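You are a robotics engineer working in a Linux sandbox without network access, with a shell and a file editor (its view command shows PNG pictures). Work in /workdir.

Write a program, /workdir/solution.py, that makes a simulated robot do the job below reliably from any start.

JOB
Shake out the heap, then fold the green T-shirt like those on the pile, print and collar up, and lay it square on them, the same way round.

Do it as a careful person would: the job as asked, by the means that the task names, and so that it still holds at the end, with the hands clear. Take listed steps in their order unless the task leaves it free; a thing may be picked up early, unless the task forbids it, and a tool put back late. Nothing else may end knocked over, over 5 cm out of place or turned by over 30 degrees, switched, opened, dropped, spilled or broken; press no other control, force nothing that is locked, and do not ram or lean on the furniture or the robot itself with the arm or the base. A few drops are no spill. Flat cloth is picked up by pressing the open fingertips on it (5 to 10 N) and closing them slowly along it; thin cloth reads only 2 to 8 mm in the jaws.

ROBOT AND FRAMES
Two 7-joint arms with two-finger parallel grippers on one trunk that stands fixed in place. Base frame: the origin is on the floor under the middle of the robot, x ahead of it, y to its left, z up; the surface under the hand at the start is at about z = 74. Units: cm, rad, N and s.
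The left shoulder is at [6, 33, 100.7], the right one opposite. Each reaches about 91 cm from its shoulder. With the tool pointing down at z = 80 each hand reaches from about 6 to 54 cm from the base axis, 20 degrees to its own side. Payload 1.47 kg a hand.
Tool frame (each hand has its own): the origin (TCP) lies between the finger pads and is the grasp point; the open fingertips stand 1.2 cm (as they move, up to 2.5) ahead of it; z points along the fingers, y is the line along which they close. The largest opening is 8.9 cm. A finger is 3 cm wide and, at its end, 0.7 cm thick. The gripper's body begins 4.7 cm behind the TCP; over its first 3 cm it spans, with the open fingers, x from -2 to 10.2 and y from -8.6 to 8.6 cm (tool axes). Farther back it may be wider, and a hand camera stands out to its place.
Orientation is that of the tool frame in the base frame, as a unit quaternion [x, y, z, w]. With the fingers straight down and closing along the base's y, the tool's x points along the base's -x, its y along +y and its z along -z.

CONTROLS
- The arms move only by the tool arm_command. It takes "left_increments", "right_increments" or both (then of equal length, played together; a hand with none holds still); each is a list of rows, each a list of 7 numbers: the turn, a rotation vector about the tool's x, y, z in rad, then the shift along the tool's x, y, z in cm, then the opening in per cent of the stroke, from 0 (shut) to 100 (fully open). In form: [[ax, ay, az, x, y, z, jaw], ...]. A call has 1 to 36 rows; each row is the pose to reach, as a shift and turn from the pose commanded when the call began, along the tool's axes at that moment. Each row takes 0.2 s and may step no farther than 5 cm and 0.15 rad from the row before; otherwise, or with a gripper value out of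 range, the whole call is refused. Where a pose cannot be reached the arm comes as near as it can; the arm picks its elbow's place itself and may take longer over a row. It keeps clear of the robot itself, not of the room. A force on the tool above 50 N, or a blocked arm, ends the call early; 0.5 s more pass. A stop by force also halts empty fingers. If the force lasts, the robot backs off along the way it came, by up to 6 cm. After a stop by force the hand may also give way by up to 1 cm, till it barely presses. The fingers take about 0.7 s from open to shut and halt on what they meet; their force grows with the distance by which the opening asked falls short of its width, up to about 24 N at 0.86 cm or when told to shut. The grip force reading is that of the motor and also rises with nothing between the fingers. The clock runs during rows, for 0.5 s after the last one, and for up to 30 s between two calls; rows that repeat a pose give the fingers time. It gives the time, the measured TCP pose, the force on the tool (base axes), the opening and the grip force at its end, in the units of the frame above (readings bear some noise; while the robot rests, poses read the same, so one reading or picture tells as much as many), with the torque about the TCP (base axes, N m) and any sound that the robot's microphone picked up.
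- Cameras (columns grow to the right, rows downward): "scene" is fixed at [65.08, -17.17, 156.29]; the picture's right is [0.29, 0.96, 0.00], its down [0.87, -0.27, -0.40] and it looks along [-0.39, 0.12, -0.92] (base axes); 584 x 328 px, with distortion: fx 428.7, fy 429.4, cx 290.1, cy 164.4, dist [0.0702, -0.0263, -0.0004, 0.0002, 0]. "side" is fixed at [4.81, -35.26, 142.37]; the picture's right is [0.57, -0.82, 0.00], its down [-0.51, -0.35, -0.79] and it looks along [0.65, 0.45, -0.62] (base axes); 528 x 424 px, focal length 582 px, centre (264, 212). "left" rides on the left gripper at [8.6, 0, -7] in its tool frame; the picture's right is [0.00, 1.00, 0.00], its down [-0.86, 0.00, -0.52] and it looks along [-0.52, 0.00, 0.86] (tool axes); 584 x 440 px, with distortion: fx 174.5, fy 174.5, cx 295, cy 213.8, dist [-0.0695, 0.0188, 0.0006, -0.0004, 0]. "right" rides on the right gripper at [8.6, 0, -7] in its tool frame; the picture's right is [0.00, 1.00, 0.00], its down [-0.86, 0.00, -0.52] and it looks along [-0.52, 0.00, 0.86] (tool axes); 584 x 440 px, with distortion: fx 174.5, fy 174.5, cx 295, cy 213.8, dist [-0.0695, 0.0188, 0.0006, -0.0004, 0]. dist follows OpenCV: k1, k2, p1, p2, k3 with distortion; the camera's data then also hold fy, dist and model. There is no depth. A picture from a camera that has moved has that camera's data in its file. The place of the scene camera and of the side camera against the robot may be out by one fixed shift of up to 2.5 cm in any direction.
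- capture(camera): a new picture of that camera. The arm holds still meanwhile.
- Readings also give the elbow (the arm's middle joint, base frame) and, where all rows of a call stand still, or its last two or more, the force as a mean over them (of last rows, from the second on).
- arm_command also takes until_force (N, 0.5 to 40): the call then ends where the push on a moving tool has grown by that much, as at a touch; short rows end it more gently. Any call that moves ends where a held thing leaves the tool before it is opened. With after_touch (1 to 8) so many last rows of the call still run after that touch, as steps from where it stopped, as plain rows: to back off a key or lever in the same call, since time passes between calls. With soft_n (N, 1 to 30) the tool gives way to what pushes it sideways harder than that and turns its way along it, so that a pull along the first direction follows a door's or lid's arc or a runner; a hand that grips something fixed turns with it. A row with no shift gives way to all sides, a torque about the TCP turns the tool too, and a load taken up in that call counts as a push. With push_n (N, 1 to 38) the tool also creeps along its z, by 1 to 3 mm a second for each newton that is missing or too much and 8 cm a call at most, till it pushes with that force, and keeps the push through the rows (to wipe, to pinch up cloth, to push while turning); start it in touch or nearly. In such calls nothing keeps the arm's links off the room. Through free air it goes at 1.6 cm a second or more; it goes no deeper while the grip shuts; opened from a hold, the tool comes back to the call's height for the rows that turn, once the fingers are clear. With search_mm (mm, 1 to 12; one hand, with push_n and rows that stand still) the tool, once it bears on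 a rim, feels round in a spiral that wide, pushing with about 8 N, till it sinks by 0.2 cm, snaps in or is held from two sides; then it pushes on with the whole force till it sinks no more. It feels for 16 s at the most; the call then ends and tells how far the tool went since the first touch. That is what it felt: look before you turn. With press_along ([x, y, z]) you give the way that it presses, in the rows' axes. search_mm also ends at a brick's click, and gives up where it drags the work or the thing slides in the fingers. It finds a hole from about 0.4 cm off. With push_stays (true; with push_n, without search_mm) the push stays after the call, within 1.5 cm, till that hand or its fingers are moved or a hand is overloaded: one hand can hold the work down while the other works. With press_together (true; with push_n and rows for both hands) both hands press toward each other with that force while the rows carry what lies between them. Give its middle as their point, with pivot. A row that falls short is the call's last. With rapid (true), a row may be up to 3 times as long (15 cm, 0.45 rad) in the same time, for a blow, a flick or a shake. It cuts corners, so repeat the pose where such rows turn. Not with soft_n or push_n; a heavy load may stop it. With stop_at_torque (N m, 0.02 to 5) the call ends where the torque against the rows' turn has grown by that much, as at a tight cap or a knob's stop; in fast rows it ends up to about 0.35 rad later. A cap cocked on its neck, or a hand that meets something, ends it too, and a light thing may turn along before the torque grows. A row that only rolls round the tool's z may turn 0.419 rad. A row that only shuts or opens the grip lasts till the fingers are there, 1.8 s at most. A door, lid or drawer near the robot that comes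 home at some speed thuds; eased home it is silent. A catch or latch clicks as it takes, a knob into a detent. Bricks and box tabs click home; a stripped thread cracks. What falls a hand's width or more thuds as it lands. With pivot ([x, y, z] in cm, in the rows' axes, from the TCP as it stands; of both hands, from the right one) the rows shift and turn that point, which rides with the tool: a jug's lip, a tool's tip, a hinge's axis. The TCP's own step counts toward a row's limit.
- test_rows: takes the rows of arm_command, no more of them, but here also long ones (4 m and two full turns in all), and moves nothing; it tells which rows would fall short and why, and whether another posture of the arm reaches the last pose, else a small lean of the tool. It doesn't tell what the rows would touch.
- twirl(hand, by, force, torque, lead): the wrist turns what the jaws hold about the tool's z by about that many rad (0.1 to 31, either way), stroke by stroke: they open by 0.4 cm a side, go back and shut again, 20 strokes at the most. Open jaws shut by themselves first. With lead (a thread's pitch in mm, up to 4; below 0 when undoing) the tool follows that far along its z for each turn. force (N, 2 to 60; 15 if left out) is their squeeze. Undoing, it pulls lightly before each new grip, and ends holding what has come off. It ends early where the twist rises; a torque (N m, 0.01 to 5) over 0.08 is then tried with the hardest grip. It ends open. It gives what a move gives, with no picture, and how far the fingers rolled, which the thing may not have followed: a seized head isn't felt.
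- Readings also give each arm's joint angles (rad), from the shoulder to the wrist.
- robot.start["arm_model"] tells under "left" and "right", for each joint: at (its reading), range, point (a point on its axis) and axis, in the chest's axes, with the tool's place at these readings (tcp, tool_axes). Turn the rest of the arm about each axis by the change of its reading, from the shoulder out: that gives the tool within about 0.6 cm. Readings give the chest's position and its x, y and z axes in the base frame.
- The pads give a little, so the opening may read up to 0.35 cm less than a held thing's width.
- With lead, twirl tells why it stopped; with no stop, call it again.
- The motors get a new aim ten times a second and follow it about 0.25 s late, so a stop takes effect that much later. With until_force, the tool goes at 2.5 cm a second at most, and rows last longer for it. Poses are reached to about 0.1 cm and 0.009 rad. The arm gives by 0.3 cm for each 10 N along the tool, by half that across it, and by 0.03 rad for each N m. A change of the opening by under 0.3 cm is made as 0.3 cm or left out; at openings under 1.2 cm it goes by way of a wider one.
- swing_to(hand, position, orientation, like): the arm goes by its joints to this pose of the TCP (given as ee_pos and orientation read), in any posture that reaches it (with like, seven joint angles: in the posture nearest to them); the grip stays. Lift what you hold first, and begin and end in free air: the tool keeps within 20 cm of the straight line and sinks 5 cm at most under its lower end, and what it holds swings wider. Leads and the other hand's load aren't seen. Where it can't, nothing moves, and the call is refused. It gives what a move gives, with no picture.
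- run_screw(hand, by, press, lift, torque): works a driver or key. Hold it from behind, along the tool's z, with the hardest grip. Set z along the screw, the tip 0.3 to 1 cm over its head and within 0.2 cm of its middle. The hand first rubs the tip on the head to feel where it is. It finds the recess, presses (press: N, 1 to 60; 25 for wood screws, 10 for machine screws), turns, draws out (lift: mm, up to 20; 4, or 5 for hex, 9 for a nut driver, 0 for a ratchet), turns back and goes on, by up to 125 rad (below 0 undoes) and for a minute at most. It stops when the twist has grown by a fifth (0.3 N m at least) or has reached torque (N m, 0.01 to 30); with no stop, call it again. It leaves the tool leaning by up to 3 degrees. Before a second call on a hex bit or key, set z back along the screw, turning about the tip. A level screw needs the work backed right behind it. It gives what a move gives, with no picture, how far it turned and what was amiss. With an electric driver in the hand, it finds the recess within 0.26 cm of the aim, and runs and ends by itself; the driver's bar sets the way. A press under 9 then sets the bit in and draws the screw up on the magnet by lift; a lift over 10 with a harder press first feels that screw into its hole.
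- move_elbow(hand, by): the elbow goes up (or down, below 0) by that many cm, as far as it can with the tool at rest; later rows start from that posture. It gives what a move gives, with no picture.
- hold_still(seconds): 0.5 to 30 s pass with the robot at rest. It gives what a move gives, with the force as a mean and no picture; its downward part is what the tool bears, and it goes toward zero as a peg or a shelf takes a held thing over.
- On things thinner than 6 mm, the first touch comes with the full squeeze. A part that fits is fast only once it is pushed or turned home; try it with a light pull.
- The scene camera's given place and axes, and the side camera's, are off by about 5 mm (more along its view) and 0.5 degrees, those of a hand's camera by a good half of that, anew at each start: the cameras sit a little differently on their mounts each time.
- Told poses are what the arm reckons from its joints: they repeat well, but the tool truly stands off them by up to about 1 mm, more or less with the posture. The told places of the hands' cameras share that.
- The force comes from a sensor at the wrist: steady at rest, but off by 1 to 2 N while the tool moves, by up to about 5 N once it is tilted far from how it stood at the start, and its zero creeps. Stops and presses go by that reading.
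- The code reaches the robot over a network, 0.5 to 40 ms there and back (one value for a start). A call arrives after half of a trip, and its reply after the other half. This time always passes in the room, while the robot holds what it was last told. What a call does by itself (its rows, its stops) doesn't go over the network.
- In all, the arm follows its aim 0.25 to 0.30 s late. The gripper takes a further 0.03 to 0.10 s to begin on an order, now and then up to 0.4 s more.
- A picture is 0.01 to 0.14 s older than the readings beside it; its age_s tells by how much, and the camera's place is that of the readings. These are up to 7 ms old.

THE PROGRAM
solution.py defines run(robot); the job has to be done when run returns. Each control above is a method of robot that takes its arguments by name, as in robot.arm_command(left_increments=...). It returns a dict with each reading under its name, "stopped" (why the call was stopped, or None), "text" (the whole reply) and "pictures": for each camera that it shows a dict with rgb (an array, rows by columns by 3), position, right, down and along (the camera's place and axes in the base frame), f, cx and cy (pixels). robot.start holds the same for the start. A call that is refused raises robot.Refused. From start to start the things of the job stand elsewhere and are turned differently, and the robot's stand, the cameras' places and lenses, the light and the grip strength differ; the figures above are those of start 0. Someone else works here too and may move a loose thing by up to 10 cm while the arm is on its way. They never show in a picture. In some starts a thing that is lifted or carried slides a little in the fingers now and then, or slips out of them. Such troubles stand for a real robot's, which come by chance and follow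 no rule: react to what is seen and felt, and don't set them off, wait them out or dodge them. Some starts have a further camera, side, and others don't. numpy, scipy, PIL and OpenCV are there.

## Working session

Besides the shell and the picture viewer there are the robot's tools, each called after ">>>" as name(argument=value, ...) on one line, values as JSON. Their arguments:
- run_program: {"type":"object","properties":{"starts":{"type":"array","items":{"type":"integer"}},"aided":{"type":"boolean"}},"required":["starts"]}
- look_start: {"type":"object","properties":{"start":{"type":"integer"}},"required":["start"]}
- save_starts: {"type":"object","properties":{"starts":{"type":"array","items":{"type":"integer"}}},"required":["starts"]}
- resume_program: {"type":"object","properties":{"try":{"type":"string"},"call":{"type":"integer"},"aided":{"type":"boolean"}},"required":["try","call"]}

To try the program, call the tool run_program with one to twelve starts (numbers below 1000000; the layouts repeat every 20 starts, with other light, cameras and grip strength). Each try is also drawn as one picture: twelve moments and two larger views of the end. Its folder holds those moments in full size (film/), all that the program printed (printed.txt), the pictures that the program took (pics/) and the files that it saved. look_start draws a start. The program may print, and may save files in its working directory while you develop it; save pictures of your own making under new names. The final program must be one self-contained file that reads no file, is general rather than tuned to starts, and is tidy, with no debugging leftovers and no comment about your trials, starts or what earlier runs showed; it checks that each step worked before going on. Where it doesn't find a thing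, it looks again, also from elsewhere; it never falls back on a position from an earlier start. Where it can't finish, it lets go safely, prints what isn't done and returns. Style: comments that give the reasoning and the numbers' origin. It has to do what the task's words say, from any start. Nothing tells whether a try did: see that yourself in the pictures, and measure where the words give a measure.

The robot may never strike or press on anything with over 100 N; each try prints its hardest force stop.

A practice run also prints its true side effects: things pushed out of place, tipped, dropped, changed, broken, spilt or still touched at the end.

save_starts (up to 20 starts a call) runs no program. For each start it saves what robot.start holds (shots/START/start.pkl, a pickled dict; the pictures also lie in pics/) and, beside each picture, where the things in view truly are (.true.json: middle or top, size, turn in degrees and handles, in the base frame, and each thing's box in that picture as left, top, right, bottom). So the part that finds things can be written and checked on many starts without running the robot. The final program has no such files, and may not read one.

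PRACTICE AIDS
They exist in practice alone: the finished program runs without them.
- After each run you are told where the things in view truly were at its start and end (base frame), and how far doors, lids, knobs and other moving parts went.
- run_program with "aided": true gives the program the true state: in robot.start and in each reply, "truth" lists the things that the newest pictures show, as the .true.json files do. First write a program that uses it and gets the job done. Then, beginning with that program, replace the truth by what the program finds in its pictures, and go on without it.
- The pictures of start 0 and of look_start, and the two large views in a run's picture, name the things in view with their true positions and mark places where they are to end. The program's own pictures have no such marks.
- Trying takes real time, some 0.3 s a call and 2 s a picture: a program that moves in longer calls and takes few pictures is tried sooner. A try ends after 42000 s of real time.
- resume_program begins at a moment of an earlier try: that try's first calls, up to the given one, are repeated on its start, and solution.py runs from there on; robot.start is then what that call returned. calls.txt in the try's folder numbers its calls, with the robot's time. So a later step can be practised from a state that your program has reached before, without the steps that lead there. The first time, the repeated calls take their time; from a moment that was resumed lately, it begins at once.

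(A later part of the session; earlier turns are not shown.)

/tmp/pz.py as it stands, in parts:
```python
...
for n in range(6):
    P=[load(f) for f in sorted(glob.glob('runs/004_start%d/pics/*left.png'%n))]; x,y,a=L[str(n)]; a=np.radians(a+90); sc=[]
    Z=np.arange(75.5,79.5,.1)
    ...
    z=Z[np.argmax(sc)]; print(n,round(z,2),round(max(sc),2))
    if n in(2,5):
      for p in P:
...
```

View /workdir/view/t.jpg

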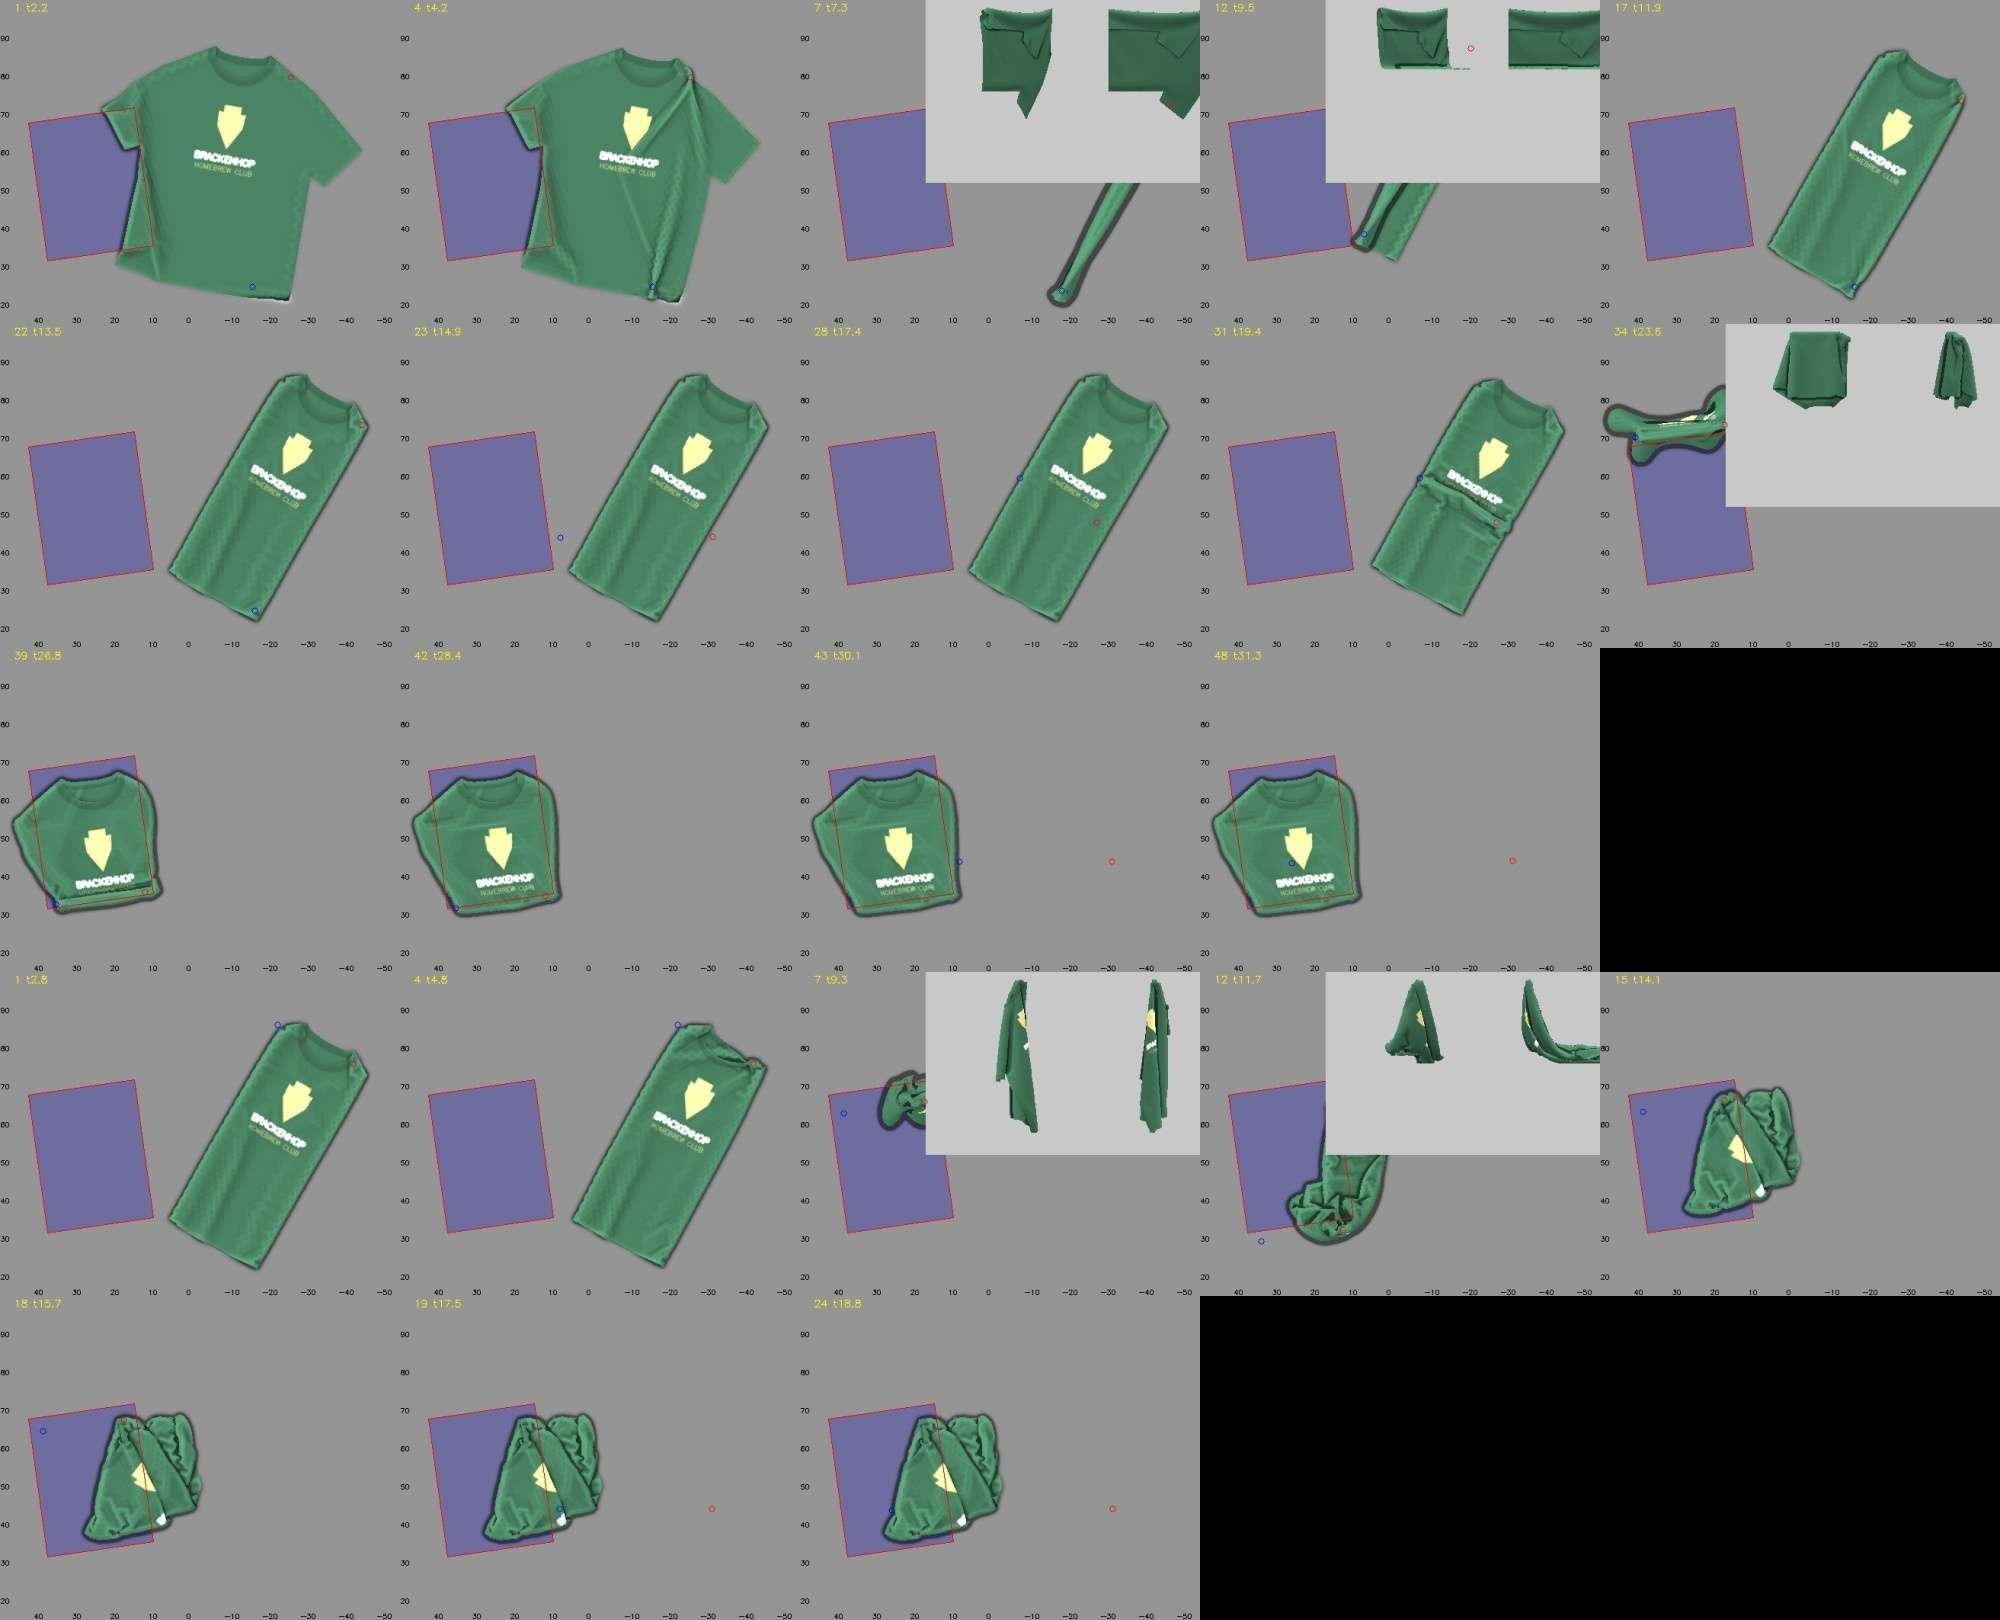

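```bash
cd /workdir; for n in 0 1 2 3 4 5; do ls runs/004_start$n/pics/*left.png | wc -l; done; sed -i "s/; x,y,a=L\[str(n)\]/\n    if len(P)<3: continue\n    x,y,a=L[str(n)]/; s/if n in(2,5):/if len(ims)<6:/" /tmp/pz.py; python3 /tmp/pz.py
```

```text
1
1
1
2
1
3
5 77.1 0.96
```

```bash
cd /workdir; ls; ls dev dev/exp runs; wc -l dev/*.py dev/exp/*.py solution.py
```

```text
dev
pics
runs
shots
solution.py
start0
view
dev:
arm.py
cloth.py
exp
explib.py
geo.py
jit.py
layouts.json
m1.py
mock.py
mock0.py
montage.py
orth.py
render.py
slog.sh
t1.py
t2.py
tile.py

dev/exp:
k1.py
lib.py

runs:
002_start0
003_start1
003_start10
003_start11
003_start12
003_start2
003_start3
003_start4
003_start5
003_start6
003_start7
003_start8
003_start9
004_start0
004_start1
004_start2
004_start3
004_start4
004_start5
005_start0
005_start1
005_start2
005_start3
005_start5
005_start7
   28 dev/arm.py
  217 dev/cloth.py
   49 dev/explib.py
   27 dev/geo.py
  157 dev/jit.py
   27 dev/m1.py
  148 dev/mock.py
   18 dev/mock0.py
   12 dev/montage.py
    7 dev/orth.py
   60 dev/render.py
   15 dev/t1.py
   22 dev/t2.py
   14 dev/tile.py
   73 dev/exp/k1.py
   89 dev/exp/lib.py
  139 solution.py
 1102 total
```

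```bash
cd /workdir; cat dev/exp/lib.py; cat dev/exp/k1.py
```

```text
import time, numpy as np
from scipy.spatial.transform import Rotation as Rot
HANDS=('left','right'); SG={'left':1,'right':-1}; OTHER={'left':'right','right':'left'}; TABLE=74.
def unit(v): v=np.array(v,float); return v/np.linalg.norm(v)
def way(a): return np.array([np.cos(np.radians(a)),np.sin(np.radians(a))])
def heading(v): return float(np.degrees(np.arctan2(v[1],v[0])))
def tipd(w): return float(np.interp(w,[0,2,3,4,5,6,7,8.9],[2.47,2.56,2.54,2.47,2.35,2.15,1.9,1.24]))
def shoulder(h): return np.array([6,33*SG[h],100.7])
def orient(h,s):
    """s: x,y,z,yaw,lean x,lean y,jaw; more lean away from the shoulder is added where the reach needs it"""
    a=s[:3]-shoulder(h); out=unit(a[:2]); ex=np.arange(0,125,.5); L=np.radians(s[4:6]+ex[:,None]*out)
    R=Rot.from_rotvec(np.c_[L[:,1],-L[:,0],0*ex]); z=R.apply([0,0,-1]); w=a-24.7*z; al=(w*z).sum(1)
    d=np.hypot(al,np.linalg.norm(w-al[:,None]*z,axis=1)-7.6); ok=np.where(d<=max(62.5,d.min()+.7))[0]
    return R[int(ok[0])]*Rot.from_euler('z',s[3],degrees=True)*Rot.from_quat([0,1,0,0])
def at(p=None,z=None,yaw=None,lean=None,jaw=None):
    s=np.full(7,np.nan)
    if p is not None: s[:len(p)]=p
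    if z is not None: s[2]=z
    if yaw is not None: s[3]=yaw
    if lean is not None: s[4:6]=lean
    if jaw is not None: s[6]=jaw
    return s
class Bot:
    def __init__(s,robot):
        s.r=robot; s.last=robot.start; s.f=open('log.txt','w'); s.truth=None; s.pile=None; s.note(s.last); s.s={}
        for h in HANDS:
            p,R=s.pose(h); z=R.apply([0,0,1]); t=np.degrees(np.arccos(min(1,-z[2]))); L=z[:2]/(np.linalg.norm(z[:2])+1e-9)*t
            y=(Rot.from_rotvec(np.radians([L[1],-L[0],0])).inv()*R*Rot.from_quat([0,1,0,0]).inv()).as_rotvec()[2]
            s.s[h]=np.array([*p,np.degrees(y),*L,s.last[h+'_grip_width'] if s.last[h+'_grip_force']<8 else 0.])
    def log(s,*a): print(*a,file=s.f,flush=True)
    def note(s,r):
        for t in r.get('truth') or []:
            if t['name']=='green t-shirt': s.truth=t
            if t['name'].startswith('folded') and t['centre'][2]>76: s.pile=t
    def pose(s,h): return np.array(s.last[h+'_ee_pos'],float), Rot.from_quat(s.last[h+'_orientation'])
    def p(s,h): return s.s[h][:3].copy()
    def go(s,*legs,step=10,**kw):
        hs=[h for h in HANDS if any(h in l for l in legs)]; cur={h:s.s[h] for h in hs}; track={h:[] for h in hs}
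        if 'push_n' not in kw and 'until_force' not in kw: kw['rapid']=True
        turn=.36 if 'rapid' in kw else .14
        for l in legs:
            nx={h:np.where(np.isnan(l.get(h,at())),cur[h],l.get(h,at())) for h in hs}; st=l.get('step',step); n=l.get('n',1)
            while True:
                t=np.arange(n+1)/n
                if l.get('ease'): t=.3*t+.7*t*t*(3-2*t)
                S={h:cur[h]+t[:,None]*(nx[h]-cur[h]) for h in hs}; R={h:[orient(h,x) for x in S[h]] for h in hs}
                k=max(max(np.linalg.norm(np.diff(S[h][:,:3],axis=0),axis=1).max()/st,np.abs(np.diff(S[h][:,3])).max()/22,max((a.inv()*b).magnitude() for a,b in zip(R[h],R[h][1:]))/turn) for h in hs)
                if k<=1.0001: break
                n=max(n+1,int(n*min(k,3)*.9))
            for h in hs: track[h]+=list(zip(S[h][1:],R[h][1:]))
            cur=nx
        N=len(track[hs[0]])
        for a in range(0,N,36):
            rows={}
            for h in hs:
                p0,R0=s.pose(h); T=track[h][a:a+36]; s.s[h]=T[-1][0].copy()
                rows[h+'_increments']=[[*map(float,(R0.inv()*R).as_rotvec()),*map(float,R0.inv().apply(x[:3]-p0)),float(np.clip(x[6]/8.9*100,0,100))] for x,R in T]
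            t0=time.time(); tb=s.last['t']; L=s.last=s.r.arm_command(**rows,**kw); off={h:np.linalg.norm(s.pose(h)[0]-s.s[h][:3]) for h in hs}
            s.log('go',min(36,N-a),[k for k in kw if k!='rapid'] or '','real %.0f'%(time.time()-t0),'t %.1f'%L['t'],'dt %.1f'%(L['t']-tb),'STOP '+str(L['stopped']) if L['stopped'] else '',
                  *['\n     %s %s%s F%s w%s q%s'%(h[0],np.round(L[h+'_ee_pos'],1).tolist(),' OFF %.1f'%off[h] if off[h]>.7 else '',np.round(L[h+'_ft_force'],1).tolist(),L[h+'_grip_width'],np.round(L[h+'_joint angles'],1).tolist()) for h in hs],
                  *['\n     !! '+x for x in L['text'].split('\n') if x and ': [' not in x and not x.startswith(('t:','left_','right_','stopped'))])
            for h in hs:
                if off[h]>.7 or 'push_n' in kw: s.s[h][:3]=s.pose(h)[0]
            if L['stopped']: break
        return s.last
    def cap(s,*cs):
        P={}
        for c in cs:
            if c not in s.r.start['pictures'] and c=='side': continue
            r=s.r.capture(camera=c); s.note(r); P[c]=r['pictures'][c]
        t=s.truth; s.log('cap',*cs,t and [t[k] for k in ('own_corners','neck','lies_open','top_z')]); return P
def pinch(b,T,w=5,z=TABLE,f=7,n=4,hop=9):
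    """T: hand -> (xy, yaw[, lean])"""
    def tcp(h,t,up):
        s=np.array([*t[0][:2],z+2.5,t[1],*(t[2] if len(t)>2 else (0,0)),w]); R=orient(h,s); zt=R.apply([0,0,1]); xt=R.apply([1,0,0])
        corner=zt*tipd(w)-xt*np.sign(xt[2])*1.5*min(1,abs(xt[2])*6); s[:2]-=(zt*tipd(w)+(corner-zt*tipd(w))*.5)[:2]; s[2]=z-zt[2]*tipd(w)+1.5*abs(xt[2])+up; return s
    b.go({h:tcp(h,t,hop) for h,t in T.items()},dict({h:tcp(h,t,2) for h,t in T.items()},n=2),{h:tcp(h,t,.9) for h,t in T.items()})
    b.cap(*T)
    b.go(dict({h:at() for h in T},n=3),*[{h:at(b.p(h)+[.03*(k%2),0,0],jaw=w*(1-k/n)) for h in T} for k in range(1,n+1)],push_n=f)
    for h in T:
        if b.last[h+'_grip_width']>1.8: b.go({h:at(jaw=0)})
    b.cap(*T)
def pair(c,ang,D,z,yaws=(None,None),lean=(None,None),**kw):
    """the right hand lies in direction ang from the left"""
    c=np.array(c,float); return dict(left=at(c-way(ang)*D/2,z,yaws[0],lean[0]),right=at(c+way(ang)*D/2,z,yaws[1],lean[1]),**kw)
def look(b,x=44):
    b.go(dict(left=at([x,8,120],yaw=0,lean=(8,0),jaw=8.9),right=at([x,-32,120],yaw=0,lean=(8,0),jaw=8.9)),step=13); b.cap('left','right','scene','side')
def release(b,back=(0,0),w=3.5):
    b.go(dict({h:at(b.p(h)+[0,0,.1],jaw=w) for h in HANDS},n=2),dict({h:at(b.p(h)+[*back,3]) for h in HANDS},n=2),{h:at(b.p(h)+[*back,12]) for h in HANDS})
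def C(b): return np.array(b.truth['own_corners'])
def near(y,ref): return (y-ref+90)%180-90+ref
def unfold(b,V):
    c=C(b); d=unit(np.array(b.truth['centre'][:2])-c[2,:2])
    b.go(dict(left=at([32,30,112])))
    pinch(b,{'right':(c[2,:2]+1.5*d,near(heading(d)-90,-55))},w=5,z=TABLE+.5,hop=14)
    p=b.p('right'); az=-48; top=np.array([52,-18,163.])
    b.go(dict(right=at(z=100)),dict(right=at(top,yaw=0),left=at([*(top[:2]-way(az)*24),99],yaw=az,lean=way(az)*V['pitch'],jaw=8.9),ease=True),dict(right=at(),n=3),step=13)
    b.cap('left','scene','side')
    c=C(b); t=c[np.argmin(c[:,2])]; b.log('hang',np.linalg.norm(t-top)); zt=orient('left',b.s['left']).apply([0,0,1])
    b.go(dict(left=at(t+[0,0,1.2]-zt*11))); b.cap('left')
    c=C(b); t=c[np.argmin(c[:,2])]; L=np.linalg.norm(t-top)
    b.go(dict(left=at(t+[0,0,1.2]+zt*.3),n=3)); b.cap('left','side'); b.go(dict(left=at(b.p('left')+[0,0,.1],jaw=0),n=4)); b.cap('left')
    D=L-V['slack']; y0=-44+D/2
    b.go(dict(left=at([44,5,104],lean=way(az)*55),right=at([46,-32,146])),pair((38,y0),-90,D,120,(0,0),((0,0),(0,0))),dict(left=at(),n=2)); b.cap('left','right','scene','side')
    b.go(pair((48,y0),-90,D,112),pair((78,y0),-90,D,79),step=7); release(b); look(b)
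def shoulders(b,V):
    c=C(b)[:,:2]; n=np.array(b.truth['neck'][:2]); e=c[3]-n; f=c[2]-n; sg=np.sign(e[0]*f[1]-e[1]*f[0])
    a=heading(e)-sg*25; v=way(a); u=way(a+90*sg); lat=V['lat']; dep=(lat-7.3)*.576-3.5+V['inside']
    P=sorted([(n+k*lat*v+dep*u,k) for k in (1,-1)],key=lambda t:-t[0][1]); ang=heading(P[1][0]-P[0][0]); good=P[0][1]==1; b.log('shoulders',P,good)
    pinch(b,dict(left=(P[0][0],ang+180-15),right=(P[1][0],ang+15)),w=5)
    D=2*lat-.5; hold=lambda c,z,a=-90,**k:pair(c,a,D,z,(a+180,a),**k)
    b.go({h:at(z=92) for h in HANDS},hold((48,-16),140,ease=True),step=12)
    b.go(*[hold((48+x,-16),z,step=15) for x,z in ((0,150),(0,150),(0,137),(0,137),(0,150),(0,150),(0,137),(0,137))],hold((48,-16),138,n=2)); b.cap('scene','side','left')
    if good: b.go(hold((26,-4),137,-100,ease=True),hold((26,-4),137,-100),hold((34,-5.5),127,-100),hold((83,-14),78,-100),step=8)
    else: b.go(hold((78,-3),136,-82,ease=True),hold((78,-3),136,-82),hold((71,-4),127,-82),hold((27,-12),78,-82),step=8)
    b.cap('left','right'); release(b); look(b)
def sides(b,V):
    c=C(b)[:,:2]; n=np.array(b.truth['neck'][:2]); u=unit((c[0]+c[1])/2-n); v=np.array([-u[1],u[0]]); W=27.6; ins=V['ins2']
    if v@(c[1]-c[0])<0: b.log('face down'); return
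    top=n+v*W/2+u*(.2+ins); hem=c[1]-v*(23.6-W/2)-u*ins; a=heading(top-hem); a=a if a<90 else a-360; D=np.linalg.norm(top-hem); F=a>-90; b.log('line',top,hem,a,D)
    pinch(b,dict(left=(hem,a+(0 if F else 180)),right=(top,a)),w=V['w2'])
    D=max(D,60.3-2*ins)+V['taut']; yl=0 if F else 180; A=-25; nrm=way(A+90); ctr=np.array([57.,-17.]); edge=ctr-nrm*W/2; mid=(top+hem)/2
    hold=lambda s,z,ln=0,**k:pair(edge+nrm*s,A,D,TABLE+z,(A+yl,A),(nrm*ln,nrm*ln),**k)
    b.go(dict({h:at(z=84) for h in HANDS}),*[pair(mid+(edge+nrm*5-mid)*t,a+(A-a)*t,D,128,(a+(A-a)*t+yl,a+(A-a)*t)) for t in (np.linspace(0,1,2) if F else np.linspace(0,1,7))],hold(-2,54,n=2),hold(-2,54,n=3),step=11); b.cap('scene','side','left','right')
    b.go(hold(4,49),hold(W,V['h1']),step=6); b.cap('left','right','scene','side')
    b.go(hold(W-2,20),hold(3,5,V['roll']*.7),hold(1.5*V['roll']/45,2.5,V['roll']),step=5); b.cap('left','right','scene','side')
    release(b,-nrm*2.5*V['roll']/45,2.5); look(b)
    return ctr+way(A)*(D/2+ins+3.7),A
def finish(b,V,top,A):
    u=way(A); nrm=way(A+90); P=b.pile; pc=np.array(P['centre'][:2]); B=P['yaw']+90; e=way(B); Lt=36.; m=top-u*(Lt+.5); D=27.6-2*V['ins3']; k=V['across']
    yaws=lambda a:(a,a) if k else (a+90,a-90); lean=lambda a:((0,0),(0,0)) if k else (way(a-90)*8,way(a+90)*18)
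    pinch(b,{h:(m+SG[h]*nrm*D/2,yaws(A)[i],lean(A)[i]) for i,h in enumerate(HANDS)},w=V['w3'])
    hold=lambda c,a,z,**kw:pair(c,a-90,D,z,yaws(a),lean(a),**kw); end=pc-e*(Lt/2-.5)
    b.go(hold(m,A,118,ease=True),hold(end+e*(Lt+2),B,118,ease=True),hold(end+e*(Lt+2),B,117,n=2),step=8); b.cap('scene','side','left','right')
    b.go(hold(end+e*(Lt-3),B,112),hold(end+e*5,B,83),hold(end,B,81),step=5); b.cap('scene','side')
    release(b,-e*1,3); look(b); b.go(dict(left=at([*(pc-[8,0]),108]))); b.cap('left')
BASE=dict(pitch=75,slack=3,lat=16,inside=2,ins2=2,w2=5,taut=0,h1=27,roll=0,ins3=2,across=0,w3=5)
def finish_b(b,V,top,A):
    u=way(A); nrm=way(A+90); P=b.pile; pc=np.array(P['centre'][:2]); B=P['yaw']+90; e=way(B); Lt=36.; dep=4.5; m=top-u*dep; D=21.5
    yaws=lambda a:(a+65,a-65); lean=lambda a:(way(a-90)*8,way(a+90)*12)
    pinch(b,{h:(m+SG[h]*nrm*D/2,yaws(A)[i],lean(A)[i]) for i,h in enumerate(HANDS)},w=6)
    hold=lambda c,a,z,**kw:pair(c,a-90,D,z,yaws(a),lean(a),**kw); fold=pc-e*Lt/2
    b.go(hold(m-u*20,A,110),hold(m-u*35,A,139),hold(fold+e*31,B,140,ease=True),hold(fold+e*31,B,140,n=2),step=9); b.cap('scene','side','left','right')
    b.go(hold(fold+e*25,B,135),hold(fold-e*3,B,78+Lt-dep),step=6); b.cap('scene','side')
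    b.go(hold(fold+e*(Lt-dep-4),B,84),hold(fold+e*(Lt-dep),B,81),step=5); b.cap('scene','side')
    release(b,e*1,3); look(b); b.go(dict(left=at([*(pc-[8,0]),108]))); b.cap('left')
def tuck(b,V,top,A):
    u=way(A); nrm=way(A+90); Lt=36.; m=top-u*(Lt+V['dl']); D=27.6-2*V['ins3']; k=V['across']
    yaws=(A,A) if k else (A+90,A-90); lean=((0,0),(0,0)) if k else (way(A-90)*12,way(A+90)*12)
    pinch(b,{h:(m+SG[h]*nrm*D/2,yaws[i],lean[i]) for i,h in enumerate(HANDS)},w=V['w3'])
    hold=lambda s,z,**kw:pair(m+u*s,A-90,D,TABLE+z,yaws,lean,**kw); H=V['H']
    b.go(hold(H*.3,H*.55),hold(H-6,H-1),hold(H-9,H),hold(2,7),hold(-V['pull'],3),step=5); b.cap('scene','side','left')
    release(b,-u*1,3); look(b)
    return m-u*V['pull']+u*Lt/2,A
def drag(b,V,c,A):
    P=b.pile; pc=np.array(P['centre'][:2]); B=P['yaw']+90; ins=2.; D=25.; sh=-3
    ln=lambda a:dict(left=(0,0),right=way(a+90)*V['rl']); spot=lambda c,a,h:c+way(a+90)*(13.8-ins)+way(a)*(sh+SG[h]*D/2); yaw=lambda a,h:a+V['dy'][h=='right']
    pinch(b,{h:(spot(c,A,h),yaw(A,h),ln(A)[h]) for h in HANDS},w=V['w4'])
    hold=lambda c,a,z,k=1,**kw:dict({h:at(spot(c,a,h),z,yaw(a,h),np.array(ln(a)[h])*k) for h in HANDS},**kw)
    b.go(hold(c,A,79),hold(c+way(A+90)*3,A,83),hold(pc-way(B+90)*22,B,84),hold(pc-way(B+90)*5,B,82),hold(pc,B,80.5),step=3.5); b.cap('scene','side','left')
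    release(b,way(B+90)*.5,3); look(b); b.go(dict(left=at([*(pc-[8,0]),108]))); b.cap('left')
BASE.update(pull=16,dl=.5,H=29,rl=0,dy=(0,0),w4=5)
```

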